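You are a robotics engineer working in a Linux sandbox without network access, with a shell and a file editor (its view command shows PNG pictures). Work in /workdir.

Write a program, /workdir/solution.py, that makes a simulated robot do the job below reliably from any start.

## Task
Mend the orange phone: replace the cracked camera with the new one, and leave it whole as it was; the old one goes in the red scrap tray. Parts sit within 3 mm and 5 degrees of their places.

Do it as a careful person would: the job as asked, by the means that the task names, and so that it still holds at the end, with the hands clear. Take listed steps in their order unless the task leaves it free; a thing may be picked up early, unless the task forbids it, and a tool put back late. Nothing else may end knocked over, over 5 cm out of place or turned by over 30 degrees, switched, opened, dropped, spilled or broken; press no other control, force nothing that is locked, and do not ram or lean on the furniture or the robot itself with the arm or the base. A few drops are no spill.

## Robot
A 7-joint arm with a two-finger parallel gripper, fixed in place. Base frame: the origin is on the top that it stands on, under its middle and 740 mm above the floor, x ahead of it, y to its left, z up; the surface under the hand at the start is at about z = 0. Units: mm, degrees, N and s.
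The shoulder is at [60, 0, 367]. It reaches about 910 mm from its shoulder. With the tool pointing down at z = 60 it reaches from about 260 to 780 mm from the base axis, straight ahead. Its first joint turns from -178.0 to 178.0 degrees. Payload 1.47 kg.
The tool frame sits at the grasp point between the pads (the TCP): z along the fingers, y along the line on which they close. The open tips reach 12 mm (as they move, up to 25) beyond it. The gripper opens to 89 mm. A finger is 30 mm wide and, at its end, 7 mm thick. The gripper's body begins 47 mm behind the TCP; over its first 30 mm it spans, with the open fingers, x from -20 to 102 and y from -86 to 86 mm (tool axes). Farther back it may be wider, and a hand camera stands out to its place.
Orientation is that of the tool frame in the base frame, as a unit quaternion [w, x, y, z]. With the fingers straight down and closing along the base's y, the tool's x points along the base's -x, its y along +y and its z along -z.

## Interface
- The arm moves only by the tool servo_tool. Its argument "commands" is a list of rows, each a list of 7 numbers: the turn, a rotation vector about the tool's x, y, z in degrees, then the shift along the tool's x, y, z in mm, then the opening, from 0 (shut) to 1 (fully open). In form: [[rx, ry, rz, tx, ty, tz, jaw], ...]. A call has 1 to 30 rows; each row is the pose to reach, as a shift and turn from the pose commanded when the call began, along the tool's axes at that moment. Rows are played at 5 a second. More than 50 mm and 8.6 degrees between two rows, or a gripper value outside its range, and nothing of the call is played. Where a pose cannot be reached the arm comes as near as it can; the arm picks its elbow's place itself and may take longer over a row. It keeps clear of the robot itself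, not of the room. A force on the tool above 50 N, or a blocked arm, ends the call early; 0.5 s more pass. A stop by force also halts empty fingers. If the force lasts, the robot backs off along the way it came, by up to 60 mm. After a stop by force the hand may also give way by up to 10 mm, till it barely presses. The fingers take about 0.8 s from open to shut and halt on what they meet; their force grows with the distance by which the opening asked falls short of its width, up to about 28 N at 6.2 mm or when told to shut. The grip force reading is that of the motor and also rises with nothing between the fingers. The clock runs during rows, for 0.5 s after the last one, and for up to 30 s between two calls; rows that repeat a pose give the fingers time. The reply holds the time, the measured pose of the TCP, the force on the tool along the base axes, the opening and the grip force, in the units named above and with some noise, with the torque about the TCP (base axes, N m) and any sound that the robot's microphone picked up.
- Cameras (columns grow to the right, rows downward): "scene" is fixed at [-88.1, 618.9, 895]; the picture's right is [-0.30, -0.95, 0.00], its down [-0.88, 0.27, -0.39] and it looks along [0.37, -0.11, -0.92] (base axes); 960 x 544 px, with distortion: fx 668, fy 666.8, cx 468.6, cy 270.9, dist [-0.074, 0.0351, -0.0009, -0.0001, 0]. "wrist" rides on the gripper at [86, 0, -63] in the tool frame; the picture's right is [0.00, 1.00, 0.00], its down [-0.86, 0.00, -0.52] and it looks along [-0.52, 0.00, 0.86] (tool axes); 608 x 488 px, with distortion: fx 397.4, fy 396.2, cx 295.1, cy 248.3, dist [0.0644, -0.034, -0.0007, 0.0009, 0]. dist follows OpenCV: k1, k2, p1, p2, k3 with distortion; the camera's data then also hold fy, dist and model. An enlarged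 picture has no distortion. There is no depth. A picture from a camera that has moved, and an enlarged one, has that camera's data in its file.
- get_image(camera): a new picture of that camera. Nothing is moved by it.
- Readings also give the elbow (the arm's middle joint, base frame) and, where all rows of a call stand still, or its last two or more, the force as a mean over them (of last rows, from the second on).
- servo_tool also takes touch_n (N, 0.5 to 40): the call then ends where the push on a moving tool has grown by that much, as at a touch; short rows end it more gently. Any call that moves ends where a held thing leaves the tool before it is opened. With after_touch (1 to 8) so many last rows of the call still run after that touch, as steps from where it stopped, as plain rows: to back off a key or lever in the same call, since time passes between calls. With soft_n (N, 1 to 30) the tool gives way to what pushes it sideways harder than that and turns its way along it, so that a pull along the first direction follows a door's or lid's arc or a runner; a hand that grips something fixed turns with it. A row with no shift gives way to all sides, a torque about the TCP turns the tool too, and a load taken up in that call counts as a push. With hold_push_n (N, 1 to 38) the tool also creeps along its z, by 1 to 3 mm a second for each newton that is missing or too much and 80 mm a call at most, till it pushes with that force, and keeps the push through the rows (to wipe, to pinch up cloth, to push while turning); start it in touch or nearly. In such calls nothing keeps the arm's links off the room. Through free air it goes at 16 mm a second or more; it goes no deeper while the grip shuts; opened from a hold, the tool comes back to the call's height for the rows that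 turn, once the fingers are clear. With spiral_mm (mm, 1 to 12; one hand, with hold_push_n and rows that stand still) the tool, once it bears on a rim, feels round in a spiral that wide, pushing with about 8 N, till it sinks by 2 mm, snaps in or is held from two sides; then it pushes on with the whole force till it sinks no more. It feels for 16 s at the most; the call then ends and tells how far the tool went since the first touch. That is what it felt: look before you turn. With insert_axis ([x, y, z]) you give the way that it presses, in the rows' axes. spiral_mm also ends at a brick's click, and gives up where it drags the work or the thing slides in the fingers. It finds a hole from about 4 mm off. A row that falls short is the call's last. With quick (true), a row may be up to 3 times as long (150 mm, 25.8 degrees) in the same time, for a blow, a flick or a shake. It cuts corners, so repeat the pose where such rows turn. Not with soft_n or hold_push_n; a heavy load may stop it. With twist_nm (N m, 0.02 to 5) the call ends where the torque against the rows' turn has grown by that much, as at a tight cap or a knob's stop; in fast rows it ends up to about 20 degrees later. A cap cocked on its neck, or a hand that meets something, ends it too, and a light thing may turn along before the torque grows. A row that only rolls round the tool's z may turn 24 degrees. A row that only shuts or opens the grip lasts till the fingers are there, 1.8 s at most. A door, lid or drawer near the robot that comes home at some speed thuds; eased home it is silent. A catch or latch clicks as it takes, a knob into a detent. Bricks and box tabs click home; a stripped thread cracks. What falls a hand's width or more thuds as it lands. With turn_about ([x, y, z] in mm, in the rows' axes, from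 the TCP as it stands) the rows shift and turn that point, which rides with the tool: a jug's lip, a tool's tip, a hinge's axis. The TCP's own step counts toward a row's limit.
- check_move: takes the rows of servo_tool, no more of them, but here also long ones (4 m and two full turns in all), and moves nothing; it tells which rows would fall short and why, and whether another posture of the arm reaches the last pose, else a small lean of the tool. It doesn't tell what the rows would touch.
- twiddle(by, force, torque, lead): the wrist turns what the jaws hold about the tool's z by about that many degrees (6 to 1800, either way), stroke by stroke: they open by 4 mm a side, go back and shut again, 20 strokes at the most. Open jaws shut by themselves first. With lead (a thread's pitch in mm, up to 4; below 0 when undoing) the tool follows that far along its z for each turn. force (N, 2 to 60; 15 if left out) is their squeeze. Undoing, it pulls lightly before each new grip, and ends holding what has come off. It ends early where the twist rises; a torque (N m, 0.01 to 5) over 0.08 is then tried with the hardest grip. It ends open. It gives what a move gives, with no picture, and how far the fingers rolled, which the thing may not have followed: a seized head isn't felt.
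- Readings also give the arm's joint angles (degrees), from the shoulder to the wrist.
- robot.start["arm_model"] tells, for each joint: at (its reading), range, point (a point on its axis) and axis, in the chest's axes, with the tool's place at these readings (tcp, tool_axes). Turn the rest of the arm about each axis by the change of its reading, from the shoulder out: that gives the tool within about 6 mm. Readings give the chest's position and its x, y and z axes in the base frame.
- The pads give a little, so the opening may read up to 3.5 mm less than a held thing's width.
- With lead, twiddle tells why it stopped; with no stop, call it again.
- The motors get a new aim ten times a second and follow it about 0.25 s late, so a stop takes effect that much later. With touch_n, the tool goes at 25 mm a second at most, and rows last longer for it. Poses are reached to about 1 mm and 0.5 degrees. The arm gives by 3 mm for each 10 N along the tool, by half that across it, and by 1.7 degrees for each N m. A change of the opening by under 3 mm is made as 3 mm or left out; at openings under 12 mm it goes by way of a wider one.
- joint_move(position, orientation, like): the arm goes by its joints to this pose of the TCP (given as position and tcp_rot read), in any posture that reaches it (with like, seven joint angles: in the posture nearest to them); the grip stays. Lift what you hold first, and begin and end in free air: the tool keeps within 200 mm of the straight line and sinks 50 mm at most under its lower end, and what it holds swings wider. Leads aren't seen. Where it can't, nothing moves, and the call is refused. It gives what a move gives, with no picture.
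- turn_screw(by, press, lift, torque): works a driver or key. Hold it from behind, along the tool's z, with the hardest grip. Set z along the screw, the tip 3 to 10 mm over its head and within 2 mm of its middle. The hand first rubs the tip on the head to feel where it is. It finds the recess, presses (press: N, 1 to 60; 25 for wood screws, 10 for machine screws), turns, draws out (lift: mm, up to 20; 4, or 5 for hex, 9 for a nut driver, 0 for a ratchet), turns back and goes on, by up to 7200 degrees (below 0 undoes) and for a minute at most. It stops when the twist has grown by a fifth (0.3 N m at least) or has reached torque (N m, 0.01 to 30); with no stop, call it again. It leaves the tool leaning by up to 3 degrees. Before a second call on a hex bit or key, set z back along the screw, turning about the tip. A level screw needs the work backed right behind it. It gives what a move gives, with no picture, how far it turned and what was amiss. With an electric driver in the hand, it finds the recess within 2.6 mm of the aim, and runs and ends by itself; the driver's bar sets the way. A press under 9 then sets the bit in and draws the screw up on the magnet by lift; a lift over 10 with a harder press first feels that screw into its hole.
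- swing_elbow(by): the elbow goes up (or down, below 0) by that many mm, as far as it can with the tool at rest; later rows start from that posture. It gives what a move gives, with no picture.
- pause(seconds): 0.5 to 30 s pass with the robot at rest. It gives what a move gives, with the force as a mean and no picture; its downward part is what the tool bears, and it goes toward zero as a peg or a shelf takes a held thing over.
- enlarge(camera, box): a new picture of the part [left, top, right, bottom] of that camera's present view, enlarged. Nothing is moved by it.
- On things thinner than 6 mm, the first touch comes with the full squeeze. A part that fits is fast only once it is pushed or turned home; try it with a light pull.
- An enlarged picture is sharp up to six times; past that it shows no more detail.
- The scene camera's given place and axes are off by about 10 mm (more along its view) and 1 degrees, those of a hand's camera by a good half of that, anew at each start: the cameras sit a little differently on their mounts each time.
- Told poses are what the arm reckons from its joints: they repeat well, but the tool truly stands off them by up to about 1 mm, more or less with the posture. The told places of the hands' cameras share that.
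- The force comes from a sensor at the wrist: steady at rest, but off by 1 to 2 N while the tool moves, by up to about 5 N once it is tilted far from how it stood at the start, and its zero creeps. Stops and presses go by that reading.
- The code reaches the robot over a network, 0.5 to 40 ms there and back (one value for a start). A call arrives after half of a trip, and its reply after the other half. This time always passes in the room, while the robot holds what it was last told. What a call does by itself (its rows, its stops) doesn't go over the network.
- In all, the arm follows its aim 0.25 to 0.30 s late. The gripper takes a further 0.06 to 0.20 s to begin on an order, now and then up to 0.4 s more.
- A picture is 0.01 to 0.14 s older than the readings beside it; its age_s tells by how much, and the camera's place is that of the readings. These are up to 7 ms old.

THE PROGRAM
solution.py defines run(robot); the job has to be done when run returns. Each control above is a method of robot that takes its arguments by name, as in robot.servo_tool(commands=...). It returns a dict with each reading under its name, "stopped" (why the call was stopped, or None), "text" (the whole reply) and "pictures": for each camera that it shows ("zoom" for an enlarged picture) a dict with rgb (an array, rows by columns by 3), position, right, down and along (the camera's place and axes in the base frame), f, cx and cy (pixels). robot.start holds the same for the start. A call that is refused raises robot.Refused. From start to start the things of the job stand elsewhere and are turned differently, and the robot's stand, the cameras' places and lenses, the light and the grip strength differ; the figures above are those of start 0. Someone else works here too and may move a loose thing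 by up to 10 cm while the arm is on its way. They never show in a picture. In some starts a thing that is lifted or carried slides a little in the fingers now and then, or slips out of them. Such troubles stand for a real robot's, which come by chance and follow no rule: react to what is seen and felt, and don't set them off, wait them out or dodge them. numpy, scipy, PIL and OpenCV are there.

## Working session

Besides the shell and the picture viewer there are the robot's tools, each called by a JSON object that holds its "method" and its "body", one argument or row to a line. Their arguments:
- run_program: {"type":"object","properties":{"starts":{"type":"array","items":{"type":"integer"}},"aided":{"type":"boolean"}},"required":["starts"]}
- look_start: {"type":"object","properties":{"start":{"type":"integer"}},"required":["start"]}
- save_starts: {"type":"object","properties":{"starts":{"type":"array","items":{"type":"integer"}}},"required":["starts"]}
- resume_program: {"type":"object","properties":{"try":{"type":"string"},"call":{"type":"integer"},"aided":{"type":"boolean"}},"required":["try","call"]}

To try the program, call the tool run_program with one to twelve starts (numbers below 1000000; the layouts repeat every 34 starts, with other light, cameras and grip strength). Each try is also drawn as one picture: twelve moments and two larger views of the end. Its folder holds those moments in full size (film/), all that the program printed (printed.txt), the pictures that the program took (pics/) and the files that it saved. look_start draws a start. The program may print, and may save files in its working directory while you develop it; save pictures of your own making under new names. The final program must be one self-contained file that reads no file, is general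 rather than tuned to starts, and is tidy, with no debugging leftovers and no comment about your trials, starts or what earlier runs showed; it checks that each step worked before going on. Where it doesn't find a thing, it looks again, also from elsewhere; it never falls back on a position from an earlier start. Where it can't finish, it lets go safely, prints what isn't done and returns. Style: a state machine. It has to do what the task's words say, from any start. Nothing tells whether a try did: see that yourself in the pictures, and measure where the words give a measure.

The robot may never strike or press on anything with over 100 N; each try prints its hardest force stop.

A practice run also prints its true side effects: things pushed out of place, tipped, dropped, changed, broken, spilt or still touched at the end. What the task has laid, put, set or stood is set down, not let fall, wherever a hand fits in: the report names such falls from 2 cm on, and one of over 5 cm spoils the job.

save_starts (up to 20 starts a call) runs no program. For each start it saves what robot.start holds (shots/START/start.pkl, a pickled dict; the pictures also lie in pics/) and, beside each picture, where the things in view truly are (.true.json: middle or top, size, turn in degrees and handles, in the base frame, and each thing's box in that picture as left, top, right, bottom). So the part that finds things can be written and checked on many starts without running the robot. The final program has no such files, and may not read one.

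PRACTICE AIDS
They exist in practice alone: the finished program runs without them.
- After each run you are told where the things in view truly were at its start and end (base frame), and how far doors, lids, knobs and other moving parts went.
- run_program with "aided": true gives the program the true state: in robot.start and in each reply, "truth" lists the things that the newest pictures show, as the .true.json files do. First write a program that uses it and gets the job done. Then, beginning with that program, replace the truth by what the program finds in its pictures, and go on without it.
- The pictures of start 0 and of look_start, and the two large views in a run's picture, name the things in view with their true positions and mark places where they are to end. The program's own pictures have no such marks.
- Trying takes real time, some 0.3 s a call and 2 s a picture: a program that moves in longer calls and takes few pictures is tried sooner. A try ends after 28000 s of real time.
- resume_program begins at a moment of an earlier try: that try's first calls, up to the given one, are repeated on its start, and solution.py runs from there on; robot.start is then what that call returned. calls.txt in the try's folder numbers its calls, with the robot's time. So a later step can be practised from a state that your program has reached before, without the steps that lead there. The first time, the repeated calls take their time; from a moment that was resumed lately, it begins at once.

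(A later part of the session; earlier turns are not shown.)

```bash
cd /workdir; ls; ls dev; cat dev/build.sh; wc -l dev/*.py
```

```text
__pycache__
dev
pics
runs
shots
solution.py
start0
bench.py
bench_v5.py
build.sh
clean.py
core.py
debug.py
drops.py
e1.py
e2.py
e3.py
e4.py
e5.py
e6.py
e7.py
e8.py
e9.py
hand.py
job.py
job_old.py
job_v5.py
lib.py
mont.py
off.py
replay.py
sub.py
t1.py
t2.py
t3.py
t4.py
t5.py
t6.py
tab.py
vis.py
#!/bin/bash
cd /workdir
cat dev/core.py dev/vis.py dev/hand.py dev/bench.py dev/job.py > dev/clean.py
if [ "$1" = debug ]; then cat dev/clean.py dev/debug.py > solution.py; else cp dev/clean.py solution.py; fi
python3 -m py_compile solution.py && python3 -m pyflakes dev/clean.py 2>/dev/null; wc -l solution.py
   188 dev/bench.py
   177 dev/bench_v5.py
  1690 dev/clean.py
   173 dev/core.py
    72 dev/debug.py
    22 dev/drops.py
    19 dev/e1.py
    22 dev/e2.py
    27 dev/e3.py
    25 dev/e4.py
    20 dev/e5.py
    15 dev/e6.py
    17 dev/e7.py
    22 dev/e8.py
     9 dev/e9.py
   170 dev/hand.py
   879 dev/job.py
   338 dev/job_old.py
   804 dev/job_v5.py
   120 dev/lib.py
    12 dev/mont.py
    25 dev/off.py
    34 dev/replay.py
     5 dev/sub.py
    16 dev/t1.py
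    14 dev/t2.py
    15 dev/t3.py
     9 dev/t4.py
    17 dev/t5.py
    27 dev/t6.py
    13 dev/tab.py
   280 dev/vis.py
  5276 total
```

```bash
cd /workdir; cat dev/core.py dev/hand.py
```

```text
"""Mends the orange phone: strips it down to the cracked camera, scraps that, fits the new one and closes it up.

All places are in the frame of the phone's jig: x toward the phone's camera end, y to its left, z up from the bench.
"""
from copy import copy
from dataclasses import dataclass, field
from itertools import product
from typing import Callable

import cv2
import numpy as np
from scipy.ndimage import gaussian_filter1d
from scipy.optimize import least_squares
from scipy.spatial.transform import Rotation

OPEN = 88.8
SHOULDER = np.array([60.0, 0.0, 367.0])


# ---------------------------------------------------------------- geometry

def rigid(shift=(0, 0, 0), turn=(0, 0, 0)):
    """A 4 x 4 pose from a shift (mm) and a rotation vector (degrees)."""
    pose = np.eye(4)
    pose[:3, :3] = Rotation.from_rotvec(np.asarray(turn, float), degrees=True).as_matrix()
    pose[:3, 3] = shift
    return pose


def flat(x, y, z, yaw=0.0):
    return rigid((x, y, z), (0, 0, yaw))


def hand_pose(x, y, z, heading=180.0, lean=0.0):
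    """Fingers down, hand camera toward heading; lean tips the hand away from its camera."""
    return flat(x, y, z, heading) @ rigid(turn=(0, -lean, 0)) @ rigid(turn=(180, 0, 0))


def moved(pose, shift):
    return rigid(shift) @ pose


def placed(pose, place):
    return moved(pose, place - pose[:3, 3])


def apply(pose, points):
    return np.asarray(points, float) @ pose[:3, :3].T + pose[:3, 3]


def inverse(pose):
    return np.linalg.inv(pose)


def turn_of(pose):
    return Rotation.from_matrix(pose[:3, :3]).as_rotvec(degrees=True)


def yaw_of(pose):
    return float(np.degrees(np.arctan2(pose[1, 0], pose[0, 0])))


def tilt_of(pose):
    return float(np.degrees(np.arccos(np.clip(pose[2, 2], -1, 1))))


def wrap(angle, period=360.0):
    return (angle + period / 2) % period - period / 2


def direction(angle):
    return np.array([np.cos(np.radians(angle)), np.sin(np.radians(angle))])


def tool_pose(reading):
    w, x, y, z = reading["tcp_rot"]
    pose = rigid(reading["position"])
    pose[:3, :3] = Rotation.from_quat([x, y, z, w]).as_matrix()
    return pose


def camera_pose(picture):
    pose = rigid(picture["position"])
    axes = np.column_stack([picture["right"], picture["down"], picture["along"]])
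    pose[:3, :3] = Rotation.from_matrix(axes).as_matrix()
    return pose


def tip_depth(opening):
    """How far the fingertips reach beyond the TCP."""
    return float(np.interp(opening, [0, 12, 18, 27, 36, 44, 52.8, 61.9, 76.1, 88.8],
                           [24.5, 25.2, 25.3, 25.05, 24.5, 23.7, 22.5, 20.8, 16.8, 12.2]))


# ---------------------------------------------------------------- pictures

class View:
    """One picture with the pose of its camera and, for the hand's camera, of the fingers in front of it."""

    def __init__(self, picture, pose, tool=None, opening=OPEN, gains=(1, 1, 1)):
        self.rgb = np.asarray(picture["rgb"], np.float32) * np.asarray(gains, np.float32)
        self.pose, self.tool, self.opening = pose, tool, opening
        self.focal = np.array([picture["f"], picture.get("fy", picture["f"])], float)
        self.centre = np.array([picture["cx"], picture["cy"]], float)
        self.dist = np.asarray(picture.get("dist", np.zeros(5)), float)
        self.size = np.array(self.rgb.shape[1::-1])

    def within(self, frame):
        """The same view, told in another frame."""
        view = copy(self)
        view.pose, view.tool = inverse(frame) @ self.pose, inverse(frame) @ self.tool
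        return view

    def project(self, points, pose=None):
        local = apply(inverse(self.pose if pose is None else pose), points)
        depth = np.maximum(local[..., 2], 1e-3)
        x, y = np.clip(local[..., 0] / depth, -1.6, 1.6), np.clip(local[..., 1] / depth, -1.6, 1.6)
        k1, k2, p1, p2, k3 = self.dist
        r2 = np.minimum(x * x + y * y, 2.2)
        gain = 1 + r2 * (k1 + r2 * (k2 + r2 * k3))
        bent = np.stack([x * gain + 2 * p1 * x * y + p2 * (r2 + 2 * x * x),
                         y * gain + p1 * (r2 + 2 * y * y) + 2 * p2 * x * y], -1)
        return bent * self.focal + self.centre

    def sees(self, points):
        """Which points lie in the picture and not behind a finger."""
        pixels = self.project(points)
        seen = np.all((pixels >= 2) & (pixels <= self.size - 3), -1)
        if self.tool is not None:
            eye = apply(inverse(self.tool), self.pose[:3, 3])
            sight = apply(inverse(self.tool), points) - eye
            for x in (17, 0, -15):
                share = (x - eye[0]) / np.minimum(sight[..., 0], -1e-6)
                rise = tip_depth(self.opening) + 1 - eye[2] - share * sight[..., 2]
                beside = np.abs(eye[1] + share * sight[..., 1]) - self.opening / 2
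                seen &= ~((share < 1) & (rise > 0) & (beside > -1.2) & (beside < 11 + 0.8 * rise))
        return seen

    def slide_to(self, points, z):
        """Where the lines of sight through points meet the level z."""
        eye = self.pose[:3, 3]
        return eye + (points - eye) * (z - eye[2]) / (points[..., 2:] - eye[2])

    def sample(self, pixels):
        pixels = pixels.astype(np.float32)
        return cv2.remap(self.rgb, pixels[..., 0], pixels[..., 1], cv2.INTER_LINEAR, borderMode=cv2.BORDER_REPLICATE)

    def plan(self, grid, z):
        """The picture as seen from straight above on the level z, and where it holds."""
        points = grid.points(z)
        return self.sample(self.project(points)), self.sees(points)


class Grid:
    """A raster over the bench: columns run along x, rows along y."""

    def __init__(self, low, high, step):
        self.low, self.step = np.asarray(low, float), step
        self.shape = tuple(np.ceil((np.asarray(high) - self.low) / step).astype(int)[::-1] + 1)

    @classmethod
    def around(cls, centre, half, step):
        return cls(np.asarray(centre[:2]) - half, np.asarray(centre[:2]) + half, step)

    def points(self, z):
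        rows, columns = np.indices(self.shape)
        return np.dstack([self.place(np.dstack([columns, rows])), np.full(self.shape, z)])

    def place(self, cells):
        return self.low + np.asarray(cells, float) * self.step

    def cell(self, places):
        return (np.asarray(places, float)[..., :2] - self.low) / self.step


# ---------------------------------------------------------------- motion

class Trouble(Exception):
    """A step did not work; the state machine decides what comes next."""


class Hand:
    """Moves the tool. Poses are given in the working frame."""

    def __init__(self, robot):
        self.robot = robot
        self.reading = robot.start
        self.frame = np.eye(4)
        self.opening = OPEN
        self.sounds = ""

    @property
    def pose(self):
        return inverse(self.frame) @ tool_pose(self.reading)

    @property
    def height(self):
        return self.pose[2, 3]

    @property
    def width(self):
        return self.reading["width"]

    @property
    def force(self):
        return np.asarray(self.reading.get("mean force", self.reading["contact_force"])) @ self.frame[:3, :3]

    def heard(self, sound):
        return sound in self.sounds

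    def snapped(self):
        """Whether the last sound was that of a part going home."""
        return self.sounds.rfind("snap") > self.sounds.rfind("pop")

    def play(self, steps, **options):
        """Plays rows of (turn, shift) along the tool's axes; tells why they were cut short."""
        jaw = float(np.clip(self.opening / OPEN, 0, 1))
        rows = [[*map(float, step), jaw] for step in steps]
        self.reading = self.robot.servo_tool(commands=rows, **options)
        self.sounds += str(self.reading.get("heard", ""))
        return self.reading["stopped"]

    def rest(self, rows=2, **options):
        return self.play(np.zeros((rows, 6)), **options)

    def set_opening(self, opening, rows=2):
        self.opening = min(opening, OPEN)
        self.rest(rows)

    def close(self, opening):
        """Closes the fingers and waits until they stand still."""
        self.opening = opening
        for _ in range(6):
            before = self.width
            if not self.rest(2) and abs(self.width - before) < 0.4:
                return

    def offset_to(self, goal):
        offset = inverse(self.pose) @ goal
        return np.r_[turn_of(offset), offset[:3, 3]]

    def move(self, goal, step=40.0, **options):
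        """Goes straight to a pose, in as many calls as that takes."""
        while True:
            offset = self.offset_to(goal)
            turn = 7.5 if np.hypot(*offset[:2]) > 2 else 8.2
            count = int(max(1, np.ceil(np.linalg.norm(offset[3:]) / step), np.ceil(np.linalg.norm(offset[:3]) / turn)))
            shares = np.arange(1, count + 1) / count
            if count > 1:
                shares = np.r_[0.4 / count, shares[:-1], 1 - 0.4 / count, 1]
            stopped = self.play(np.outer(shares[:30], offset), **options)
            if stopped or len(shares) <= 30:
                return stopped

    def shift(self, by, step=40.0, **options):
        return self.move(moved(self.pose, by), step, **options)

    def settle(self, goal, within=0.25, tries=7):
        """Creeps up on a pose until the measured pose agrees with it."""
        for attempt in range(tries):
            offset = self.offset_to(goal)
            if np.hypot(*offset[3:5]) < within and abs(offset[5]) < 2 * within and np.abs(offset[:3]).max() < within:
                return
            if np.linalg.norm(offset[3:]) > 3 or np.linalg.norm(offset[:3]) > 2:
                self.move(goal, 20)
            else:
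                self.play([0.65 * offset] * 2)

    def touch_down(self, depth, force=2.5, step=1.0):
        """Sinks by up to depth; true if something was met on the way."""
        down = self.pose[:3, :3].T @ [0, 0, -1]
        while depth > 1e-6:
            count = int(min(30, np.ceil(depth / step)))
            stretch = min(depth, count * step)
            if self.play([np.r_[0, 0, 0, down * stretch * k / count] for k in range(1, count + 1)], touch_n=force):
                return True
            depth -= stretch
        return False

    def sink(self, goal, force=2.5):
        """Sinks to a pose, steering to stay straight above it; true if something was met on the way."""
        for _ in range(20):
            if self.height < goal[2, 3] + 0.5:
                break
            offset = self.offset_to(moved(goal, (0, 0, max(self.height - goal[2, 3] - 3, 0))))
            offset[:5] *= 0.6
            if self.play(np.outer((0.4, 0.7, 1), offset), touch_n=force):
                return True
        return False

    def unload(self):
        """Lets a push die away, so that the hand does not jump when the grip opens."""
        self.rest(3)
        for _ in range(10):
            if np.abs(self.force).max() < 3.5:
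                return
            self.play([np.r_[0, 0, 0, self.force @ self.pose[:3, :3] * (0.17, 0.17, 0.24)]] * 4)

    def bearing(self, pose):
        x, y, _ = apply(self.frame, pose[:3, 3]) - SHOULDER
        return float(np.degrees(np.arctan2(y, x)))

    def wrist_angle(self, pose):
        """About what the last joint reads with the tool at this pose."""
        return wrap(self.bearing(pose) - yaw_of(self.frame @ pose))

    def reaches(self, pose):
        wrist = apply(self.frame @ pose, (0, 0, -247)) - SHOULDER
        return np.hypot(*wrist[:2]) > 240 and np.linalg.norm(wrist) < 708 and abs(self.wrist_angle(pose)) < 166

    def go(self, goal, step=40.0):
        """A move through free air."""
        stopped = self.move(goal, step)
        if stopped:
            raise Trouble(f"a move was cut short ({stopped})")

    def rise(self, level, step=15.0):
        if self.height < level - 1.5:
            self.go(moved(self.pose, (0, 0, level - self.height)), step)

    def route(self, goal, spacing):
        """Poses on the way to a goal, at most so many degrees apart, turning the way that the wrist allows."""
        start = self.pose
        turn = wrap(self.bearing(goal) - self.bearing(start)) + self.reading["joint angles"][6] - self.wrist_angle(goal)
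        turn += wrap(yaw_of(goal) - yaw_of(start) - turn)
        shares = np.linspace(0, 1, int(abs(turn) // spacing) + 2)[1:-1]
        return [placed(flat(0, 0, 0, share * turn) @ start, start[:3, 3] + share * (goal - start)[:3, 3])
                for share in shares] + [goal]

    def travel(self, goal, step=40.0):
        for pose in self.route(goal, 140):
            self.go(pose, step)

    def is_twisted(self):
        joints = self.reading["joint angles"]
        return max(abs(joints[2]), abs(joints[4]), abs(joints[6] - self.wrist_angle(self.pose))) > 45

    def unwind(self, goal):
        """Goes to a pose high over the bench and takes up the posture with the elbow on top."""
        pose = self.frame @ goal
        x, y, z, w = Rotation.from_matrix(pose[:3, :3]).as_quat()
        self.reading = self.robot.joint_move(position=pose[:3, 3].tolist(), orientation=[w, x, y, z],
                                             like=[self.bearing(goal), 10, 0, 100, 0, 70, self.wrist_angle(goal)])
```

```bash
cd /workdir; cat dev/vis.py dev/bench.py
```

```text
# ---------------------------------------------------------------- edge models

def outline(x, y, length, width, radius, spacing, top=0.0, bottom=None, rounding=0.0, hole=False):
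    """Points round a rounded rectangle: place, normal into the air, top, bottom, rounding."""
    half = np.array([length, width]) / 2 - radius
    rows = []
    for side in range(4):
        normal, along = direction(90 * side), direction(90 * side + 90)
        out, span = abs(half @ normal), abs(half @ along)
        count = int(round(2 * span / spacing))
        rows += [(normal * (out + radius) + along * span * ((2 * k + 1) / count - 1), normal) for k in range(count)]
        count = int(round(np.pi / 2 * radius / spacing))
        for k in range(count):
            bend = direction(90 * (side + (k + 0.5) / count))
            rows.append((normal * out + along * span + bend * radius, bend))
    return np.array([[x + place[0], y + place[1], *(-normal if hole else normal),
                      top, top if bottom is None else bottom, rounding] for place, normal in rows])


def circle(x, y, radius, spacing, **options):
    return outline(x, y, 2 * radius, 2 * radius, radius, spacing, **options)


class Shape:
    """The edges of a thing, about the middle of its top face; border tests the colours inside and outside them."""

    def __init__(self, *curves, border=None):
        table = np.vstack(curves)
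        self.border = border
        self.places, self.normals = table[:, :2], table[:, 2:4]
        self.top, self.bottom, self.rounding = table[:, 4:].T
        self.radius = np.linalg.norm(self.places, axis=1).max()

    def edges(self, eye):
        """Where the edges show from an eye: a wall that faces it ends at its foot."""
        ahead = np.sum((eye[:2] - self.places) * self.normals, axis=1)
        slant = np.arctan2(np.maximum(-ahead, 0), eye[2] - self.top)
        inset = self.rounding * (1 - np.cos(slant))
        z = np.where(ahead > 0, self.bottom, self.top - self.rounding * (1 - np.sin(slant)))
        return np.column_stack([self.places - self.normals * inset[:, None], z])


class Match:
    """Edges found in a view near those of a shape, each as a plane through the camera."""

    def __init__(self, view, shape, pose, reach):
        self.view = view
        eye = apply(inverse(pose), view.pose[:3, 3])
        points = shape.edges(eye)
        normals = np.column_stack([shape.normals, np.zeros(len(points))])
        tangents = np.cross([0, 0, 1], normals)
        self.pixel = np.linalg.norm(eye) / view.focal[0]
        reach = max(reach, 2 * self.pixel)
        step = max(self.pixel / 2, reach / 14)
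        count = int(np.ceil(reach / step)) + 8
        offsets = np.arange(-count, count + 1) * step
        profile = points[:, None] + normals[:, None] * offsets[:, None]
        colours = np.mean([view.sample(view.project(apply(pose, profile + tangents[:, None] * k * 2 * step)))
                           for k in (-1, 0, 1)], axis=0)
        slope = gaussian_filter1d(colours, 1.5, axis=1, order=1)
        strength = 3.8 * np.linalg.norm(slope, axis=2)
        before, middle, after = strength[:, :-2], strength[:, 1:-1], strength[:, 2:]
        peaks = (middle >= before) & (middle > after) & (np.abs(offsets[1:-1]) <= reach)
        if shape.border is not None and self.pixel < 0.5:
            peaks[:, 6:-6] &= shape.border(colours[:, :-14], colours[:, 14:])
        merit = peaks * middle / (middle + 25) * np.exp(-(offsets[1:-1] / reach) ** 2)
        best = (np.arange(len(points)), merit.argmax(axis=1))
        bend = np.minimum(before[best] - 2 * middle[best] + after[best], -1e-6)
        found = offsets[1:-1][best[1]] + step * np.clip(0.5 * (before[best] - after[best]) / bend, -1, 1)
        seen = view.sees(apply(pose, points))
        keep = seen & peaks[best] & (middle[best] > 13)
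        planes = np.cross(points + normals * found[:, None] - eye, tangents)
        planes /= np.linalg.norm(planes, axis=1, keepdims=True)
        self.points = points[keep]
        self.planes = planes[keep] @ (inverse(view.pose) @ pose)[:3, :3].T
        self.weights = np.minimum(middle[best][keep] / 40, 1)
        self.seen, self.total = seen.sum(), len(points)

    def misfit(self, pose, camera=None):
        local = apply(inverse(self.view.pose if camera is None else camera) @ pose, self.points)
        return np.sum(local * self.planes, axis=1)

    def agreeing(self, pose):
        return np.sum(np.abs(self.misfit(pose)) < 0.25 + 0.7 * self.pixel)


def soften(residuals, scale):
    """Residuals whose squares sum to a loss that forgives outliers."""
    return np.sign(residuals) * np.sqrt(np.log1p((residuals / scale) ** 2))


LEVEL = (9, 9, 0.01, 0.01, 0.01, 9)


def fit(views, shape, start, slack=LEVEL, reach=3.0, shown=0.6):
    """Fits a shape to views and gives its pose and the share of its edges that were found.

    slack is the doubt in shift and turn, shown the share of the shape that has to be in sight.
    """
    change = np.zeros(6)
    slack = np.asarray(slack, float)
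    for share in (1, 0.7, 0.45, 0.3, 0.2):
        span = max(reach * share, 0.7)
        matches = [Match(view, shape, start @ rigid(change[:3], change[3:]), span) for view in views]

        def residuals(trial):
            pose = start @ rigid(trial[:3], trial[3:])
            return np.concatenate([trial / slack] + [
                0.6 * match.weights * soften(match.misfit(pose), span / 4) for match in matches])

        change = least_squares(residuals, change, x_scale=np.minimum(slack, 1), max_nfev=12).x
    pose = start @ rigid(change[:3], change[3:])
    seen = sum(max(match.seen, shown * match.total) for match in matches)
    return pose, sum(match.agreeing(pose) for match in matches) / seen


def search(view, shape, grid, z, yaws, count=3):
    """The level poses at which a shape agrees best with the edges of a view."""
    image, valid = view.plan(grid, z)
    image = cv2.GaussianBlur(image, (0, 0), 0.8)
    gx, gy = cv2.Sobel(image, cv2.CV_32F, 1, 0) / 8, cv2.Sobel(image, cv2.CV_32F, 0, 1) / 8
    grain = np.dstack([(gx * gx - gy * gy).sum(-1), 2 * (gx * gy).sum(-1)])
    grain *= (valid / ((gx * gx + gy * gy).sum(-1) + 30))[..., None]
    half = int(shape.radius / grid.step) + 2
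    grain = cv2.copyMakeBorder(cv2.GaussianBlur(grain, (0, 0), 0.8), *[half] * 4, cv2.BORDER_CONSTANT)
    upper = shape.top > -3
    angles = np.arctan2(shape.normals[upper, 1], shape.normals[upper, 0])
    found = []
    for yaw in yaws:
        cells = np.round(shape.places[upper] @ flat(0, 0, 0, yaw)[:2, :2].T / grid.step).astype(int) + half
        doubled = 2 * (angles + np.radians(yaw))
        template = np.zeros((2 * half + 1, 2 * half + 1, 2), np.float32)
        np.add.at(template, (cells[:, 1], cells[:, 0]), np.column_stack([np.cos(doubled), np.sin(doubled)]))
        _, score, _, cell = cv2.minMaxLoc(cv2.matchTemplate(grain, template, cv2.TM_CCORR))
        found.append((score, flat(*grid.place(cell), z, yaw)))
    poses = []
    for _, pose in sorted(found, key=lambda entry: -entry[0]):
        if all(np.linalg.norm(pose[:2, 3] - other[:2, 3]) > 6 or abs(wrap(yaw_of(pose) - yaw_of(other))) > 12
               for other in poses):
            poses.append(pose)
    return poses[:count]


SCREWS = Shape(*[circle(72 * i, 42 * j, 4.05, 0.8) for i in (-1, 1) for j in (-1, 1)])
SCREW_HEIGHT, CASE_HEIGHT = 12.0, 36.0
CASE = Shape(outline(0, 0, 124.6, 61.6, 9, 3, bottom=-11.5, rounding=2.5),
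             outline(47.6, 0, 17, 45.4, 4, 2, bottom=-1.4, hole=True),
             border=lambda inside, outside: (inside[..., 0] > 1.3 * inside[..., 2] + 6) & ~is_orange(outside))
SHELL = Shape(outline(0, 0, 121, 58, 7, 3, bottom=-10.3, rounding=1.5),
              outline(48, 0, 14.8, 43.6, 2.8, 2), circle(21.6, 0, 4.9, 1.5))
SHIELD = Shape(outline(0, 0, 37.7, 53.8, 1.5, 3, bottom=-0.8), circle(-8.6, -0.5, 4.95, 1),
               outline(-13.1, -13, 5.4, 4.4, 0, 1.2), outline(-4.05, -12.95, 6.9, 6.5, 0, 1.2),
               outline(-5.2, 12.75, 6.2, 6.5, 0, 1.2))
BRACKET = Shape(outline(0, 0, 14, 47.8, 1.2, 1.5, bottom=-0.4),
                *[circle(0, y, radius, 1, bottom=-0.4, hole=True)
                  for y, radius in ((-14.3, 3.75), (-0.5, 4.6), (14.5, 5.4))])
CAMERA = Shape(outline(0, 0, 12.8, 12.8, 0.8, 0.8, rounding=0.25), circle(0, 0, 5.25, 0.7), circle(0, 0, 4.25, 1.5))
CAMERA_BACK = Shape(outline(0, 0, 12.8, 12.8, 0.8, 0.8, rounding=0.25))
TRAY = Shape(outline(0, 0, 82, 100, 11, 3, bottom=-4), outline(25.5, 0, 13.2, 49, 0, 3, top=-12))


# ---------------------------------------------------------------- finding things

def blobs(mask, grid, least):
    """The patches of a mask that cover at least so many square mm, largest first, as places."""
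    count, labels, stats, _ = cv2.connectedComponentsWithStats(mask.astype(np.uint8))
    order = sorted(range(1, count), key=lambda k: -stats[k, cv2.CC_STAT_AREA])
    return [grid.place(np.argwhere(labels == k)[:, ::-1]) for k in order
            if stats[k, cv2.CC_STAT_AREA] * grid.step ** 2 >= least]


def disc(diameter, grid):
    size = 2 * int(diameter / grid.step / 2) + 1
    return cv2.getStructuringElement(cv2.MORPH_ELLIPSE, (size, size))


def morph(mask, operation, diameter, grid):
    return cv2.morphologyEx(mask.astype(np.uint8), operation, disc(diameter, grid)) > 0


def channels(image):
    return np.moveaxis(image + 4, -1, 0)


def is_orange(image):
    red, green, blue = channels(image)
    return (red > 1.55 * green) & (green > 1.6 * blue)


def is_blue(image):
    red, green, blue = channels(image)
    return (blue > 1.55 * red) & (blue > 1.3 * green)


def is_red(image):
    red, green, blue = channels(image)
    return (red > 1.5 * green) & (green < 1.6 * blue)


def is_green(image):
    red, green, blue = channels(image)
    return (green > 1.5 * red) & (green > 1.3 * blue)


def is_gold(image):
    red, green, blue = channels(image)
    return (green > 0.6 * red) & (green < 1.04 * red) & (green > 1.4 * blue) & (green - blue > 14)


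def share_of(test, view, pose, places):
    """The share of these places on a thing whose colour passes a test."""
    points = apply(pose, places)
    seen = view.sees(points)
    return float(test(view.sample(view.project(points)[None])[0][seen]).mean()) if seen.any() else 0.0


def patch(length, width, x=0.0, y=0.0, z=0.0):
    return np.array([[x + a * length, y + b * width, z]
                     for a in np.linspace(-0.5, 0.5, 7) for b in np.linspace(-0.5, 0.5, 7)])


def spot_phone(view, grid):
    """The pose of the phone in its jig, from a view of the whole bench; None if it does not show."""
    image, valid = view.plan(grid, CASE_HEIGHT)
    orange = morph(is_orange(cv2.GaussianBlur(image, (0, 0), 1)) & valid, cv2.MORPH_OPEN, 10, grid)
    jig = np.vstack([patch(120, 6, y=side * 42, z=SCREW_HEIGHT - CASE_HEIGHT) for side in (-1, 1)])
    best, best_share = None, 0.5
    for places in blobs(orange, grid, 3000):
        centre, sides, angle = cv2.minAreaRect(places.astype(np.float32))
        if not (48 < min(sides) < 80 and 90 < max(sides) < 150):
            continue
        angle += 90 * (sides[0] < sides[1])
        yaws = angle + np.add.outer([0, 180], [-4, -2, 0, 2, 4]).ravel()
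        for guess in search(view, CASE, Grid.around(centre, 90, 1.0), CASE_HEIGHT, yaws):
            pose, share = fit([view], CASE, guess, (9, 9, 9, 0.01, 0.01, 9), 4)
            window = share_of(is_orange, view, pose, patch(8, 30, x=47.6))
            if share > best_share and window < 0.5 and share_of(is_blue, view, pose, jig) > 0.3:
                best, best_share = moved(pose, view.slide_to(pose[:3, 3], CASE_HEIGHT) - pose[:3, 3]), share
    return best


def calibrate(views):
    """From views of the jig's screws: how the hand's camera sits off its told pose, and where the jig is."""
    def unpack(values):
        return rigid(values[:3], values[3:6]), flat(values[6], values[7], SCREW_HEIGHT, values[8])

    def misfits(values):
        error, jig = unpack(values)
        return np.concatenate([match.misfit(jig, match.view.pose @ error) for match in matches])

    guesses = []
    for view in views:
        case = search(view, CASE, Grid.around((0, 0), 95, 1.0), CASE_HEIGHT, (-2, 0, 2), 1)[0]
        for reach in (7, 3):
            case, _ = fit([view], CASE, case, (9, 9, 9, 0.5, 0.5, 3), reach)
        guesses.append(case @ rigid((0, 0, SCREW_HEIGHT - CASE_HEIGHT)))
    doubt = np.array([10, 10, 10, 1, 1, 1, 20, 20, 5])
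    values = np.zeros(9)
    for scales in ((10, 1.5), (1.5, 0.5)):
        matches = [Match(view, SCREWS, fit([view], SCREWS, guess, (2, 2, 2, 0.5, 0.5, 1), 2.5)[0], 0.8)
                   for view, guess in zip(views, guesses)]
        for scale in scales:
            values = least_squares(lambda trial: np.r_[soften(misfits(trial), scale), trial / doubt], values).x
        error, jig = unpack(values)
        guesses = [view.pose @ inverse(view.pose @ error) @ jig for view in views]
    agreeing = np.sum(np.abs(misfits(values)) < 0.6) / (len(views) * len(SCREWS.places))
    return error, moved(jig, (0, 0, -SCREW_HEIGHT)), agreeing


def jig_drift(view):
    """How far the jig's screws show from where they should be; None if too few of them show."""
    best, best_share = None, 0.44
    for z in SCREW_HEIGHT + np.array([0, -2.5, 2.5]):
        guess = search(view, SCREWS, Grid.around((0, 0), 92, 0.6), z, (0,), 1)[0]
        pose, share = fit([view], SCREWS, guess, (3, 3, 3, 0.01, 0.01, 0.2), 2.0, 1.0)
        if share > best_share and np.linalg.norm(pose[:2, 3]) < 8:
            best, best_share = flat(*pose[:2, 3], pose[2, 3] - SCREW_HEIGHT, yaw_of(pose)), share
    return best


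# ---------------------------------------------------------------- the bench

BENCH_COLOUR = np.array([120.0, 140.0, 155.0])
MAT_HEIGHT, TRAY_HEIGHT, TRAY_DEPTH, PLATE_HEIGHT, POST_HEIGHT = 2.0, 16.0, 12.0, 3.0, 11.0


class Eyes:
    """The hand's camera, corrected for how it sits on its mount and for the colour of the light."""

    def __init__(self, hand):
        self.hand, self.robot = hand, hand.robot
        self.lens = self.robot.start["pictures"]["wrist"]
        self.mount = inverse(tool_pose(self.robot.start)) @ camera_pose(self.lens)
        self.error = np.eye(4)
        self.gains = np.ones(3)
        self.tool = None    # the tool's pose in the last picture

    def view(self, picture):
        told = inverse(self.hand.frame) @ camera_pose(picture)
        self.tool = told @ inverse(self.mount)
        return View(picture, told @ self.error, self.tool, self.hand.width, self.gains)

    def look(self):
        return self.view(self.robot.get_image(camera="wrist")["pictures"]["wrist"])

    def enlarge(self, box):
        return self.view(self.robot.enlarge(camera="wrist", box=[int(edge) for edge in box])["pictures"]["zoom"])

    def look_at(self, pose, length, width):
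        """An enlarged view of a rectangle."""
        view = View(self.lens, self.hand.pose @ self.mount @ self.error)
        pixels = view.project(apply(pose, patch(length, width)))
        scale = np.clip(np.max(np.ptp(pixels, axis=0) / view.size), 1 / 6, 0.99)
        size = view.size * scale
        corner = np.clip((pixels.min(0) + pixels.max(0) - size) / 2, 0, view.size - 1 - size)
        return self.enlarge(np.r_[corner, corner + size])

    def quarters(self):
        size = np.array(self.lens["rgb"].shape[1::-1]) - 1
        return [self.enlarge(np.r_[size * corner, size * np.add(corner, 0.57)])
                for corner in ((0, 0), (0.43, 0), (0, 0.43), (0.43, 0.43))]


class Block:
    """A box that the hand has to keep off; its pose is that of its top face."""

    def __init__(self, pose, length, width):
        self.pose, self.half = pose, np.array([length, width]) / 2

    def beside(self, points):
        beyond = np.abs(apply(inverse(self.pose), points)[..., :2]) - self.half
        return np.linalg.norm(np.maximum(beyond, 0), axis=-1) + np.minimum(beyond.max(axis=-1), 0)

    def gap(self, points):
        above = points[..., 2] - self.pose[2, 3]
        return np.where(above > 0.3, np.maximum(self.beside(points), 2 + above), self.beside(points))


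JIG, PHONE = Block(flat(0, 0, SCREW_HEIGHT), 160, 100), Block(flat(0, 0, CASE_HEIGHT), 134, 74)
PHONE_BODY = [
    Block(flat(-55, 0, 24), 20, 68), Block(flat(55, 0, 24), 20, 68),                # the jig's clamps
    Block(flat(0, 0, 27), 121, 58), Block(flat(-48, 0, 33.3), 17, 54),              # chassis, speaker box
    Block(flat(-11, 0, 31.3), 54, 49), Block(flat(26, 0.7, 30.7), 11, 42),          # battery, chip can and SIM reader
    Block(flat(48, -7, 30.7), 11, 24),                                              # the other two cameras
]


def hand_outline(opening):
    """Points on the outside of the fingers and of the hand's body, in the tool frame."""
    tip = tip_depth(opening)
    plate = product(np.linspace(-15, 15, 7), ((0, 0), (7, 0)))
    link = product((-8, 0, 8), ((10, 3.5), (13.3, 7), (14, 30)))
    fingers = [(x, side * (opening / 2 + out), tip - rise) for x, (out, rise) in [*plate, *link] for side in (-1, 1)]
    fingers += [(x, side * (opening / 2 + 7), tip - 36) for x in (-15, 15) for side in (-1, 1)]
    linkage = product((-20, 20), (-86, -43, 0, 43, 86), (-47,))
    camera = product((60, 104), (-28, 28), (-47, -77))
    wrist = [(*(58 * direction(angle)), z) for angle in range(0, 360, 30) for z in (-77, -130, -200)]
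    return np.array(fingers), np.array([*linkage, *camera, *wrist], float)


def bench_colour(image, valid):
    plain = valid & ~(is_red(image) | is_orange(image) | is_blue(image) | is_green(image))
    return np.median(image[plain], axis=0)


def find_tray(views, grid):
    """The pose of the tray's rim, or None."""
    best, best_share = None, 0.55
    for view in views:
        for guess, turn in product(search(view, TRAY, grid, TRAY_HEIGHT, range(0, 180, 4), 4), (0, 180)):
            pose, share = fit([view], TRAY, guess @ flat(0, 0, 0, turn), (9, 9, 0.4, 0.01, 0.01, 9), 4)
            if share > best_share and share_of(is_red, view, pose, patch(55, 70, z=-TRAY_DEPTH)) > 0.6:
                best, best_share = pose, share
    return best


class Bench:
    """A map of what stands round the jig, made from views from above."""

    grid = Grid((-290, -400), (290, 400), 2.0)
    cells = grid.points(0)

    def __init__(self, views):
        """The first views, with no part laid out yet, show the tall things and how far the mat goes."""
        self.stand = []     # the green plate for the new camera and the post on it
        image, seen = self.update(views)
        known = np.any([block.beside(self.cells) < 22 for block in self.blocks([PHONE])], axis=0)
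        other = morph(seen & ~(self.table | is_red(image) | known), cv2.MORPH_OPEN, 14, self.grid)
        self.tall = self.hulls(morph(other, cv2.MORPH_CLOSE, 24, self.grid), 9000)
        self.tall |= np.maximum.accumulate(self.tall & (self.cells[..., 0] > 90), axis=1)
        self.tall_gap = self.distances(~self.tall)
        self.mat_area = self.hulls(self.mat & ~self.tall, 9000)

    def update(self, views):
        """Notes where the tray and the camera's stand are, and where bench and mat lie bare."""
        image, nearest = np.zeros(self.cells.shape, np.float32), np.full(self.grid.shape, np.inf)
        for view in views:
            plan, valid = view.plan(self.grid, 0)
            distance = np.where(valid, np.linalg.norm(self.cells - view.pose[:3, 3], axis=-1), np.inf)
            plan *= BENCH_COLOUR / bench_colour(plan, valid & (self.cells[..., 0] < 100))
            image[distance < nearest] = plan[distance < nearest]
            nearest = np.minimum(nearest, distance)
        image, seen = cv2.GaussianBlur(image, (0, 0), 0.8), np.isfinite(nearest)
        self.tray, self.bumps = find_tray(views, self.grid), []
        for places in blobs(is_green(image) & (JIG.beside(self.cells) > 0), self.grid, 900):
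            centre, sides, angle = cv2.minAreaRect(places.astype(np.float32))
            if 34 < min(sides) <= max(sides) < 54:
                self.stand = [Block(flat(*centre, PLATE_HEIGHT, angle), 46, 46),
                              Block(flat(*centre, POST_HEIGHT, angle), 13, 13)]
        tone = np.log((image + 4) / BENCH_COLOUR)
        table = seen & (np.ptp(tone, axis=-1) < 0.14) & (np.abs(tone.mean(axis=-1)) < 0.8)
        self.table = morph(table, cv2.MORPH_CLOSE, 5, self.grid)
        mat = morph(is_red(image), cv2.MORPH_CLOSE, 5, self.grid)
        if self.tray is not None:
            mat &= Block(self.tray, 90, 106).beside(self.cells) > 4
        self.mat = morph(mat, cv2.MORPH_OPEN, 10, self.grid)
        return image, seen

    def hulls(self, mask, least):
        filled = np.zeros(self.grid.shape, np.uint8)
        for places in blobs(mask, self.grid, least):
            cv2.drawContours(filled, [cv2.convexHull(np.int32(self.grid.cell(places)))], 0, 1, -1)
        return filled > 0

    def distances(self, mask):
        return cv2.distanceTransform(mask.astype(np.uint8), cv2.DIST_L2, 5).clip(0, 999) * self.grid.step

    def room(self, mask, places):
        """For each row of places, how far the nearest of them is from the edge of a bare area."""
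        return self.read(self.distances(mask & ~self.tall), places).min(axis=-1)

    def read(self, layer, places):
        cells = np.clip(np.round(self.grid.cell(places)).astype(int), 0, np.array(self.grid.shape[::-1]) - 1)
        return layer[cells[..., 1], cells[..., 0]]

    def level(self, place):
        """The height of what a thing at this place would lie on."""
        if self.in_tray(place):
            return self.tray[2, 3] - TRAY_DEPTH
        mat = MAT_HEIGHT if self.read(self.mat_area, place) else 0.0
        return max([mat] + [block.pose[2, 3] for block in self.stand if block.beside(place) < 0])

    def in_tray(self, place):
        return self.tray is not None and Block(self.tray, 77, 93).beside(np.r_[place[:2], 0]) < 0

    def blocks(self, others):
        walls = []
        if self.tray is not None:
            walls = [Block(self.tray @ flat(x, y, 0), length, width) for x, y, length, width in
                     ((40, 0, 6, 101), (-40, 0, 6, 101), (0, 48, 85, 6), (0, -48, 85, 6))]
        return [JIG] + self.stand + self.bumps + walls + others

    def gaps(self, points, others):
        """How much room there is round each of these points."""
        behind_leaflet = points - np.maximum(points[..., 2:], 0) * [0.3, 0, 0]
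        return np.min([self.read(self.tall_gap, behind_leaflet)]
                      + [block.gap(points) for block in self.blocks(others)], axis=0)

    def clearance(self, poses, opening, others):
        """For each pose of the tool, the room that its fingers have; the body counts for less, as it needs more."""
        fingers, body = hand_outline(opening)
        poses = np.asarray(poses)
        points = np.einsum("nij,pj->npi", poses[:, :3, :3], np.vstack([fingers, body])) + poses[:, None, :3, 3]
        gaps = self.gaps(points, others)
        gaps[:, len(fingers):] -= 5
        return gaps.min(axis=1)
```

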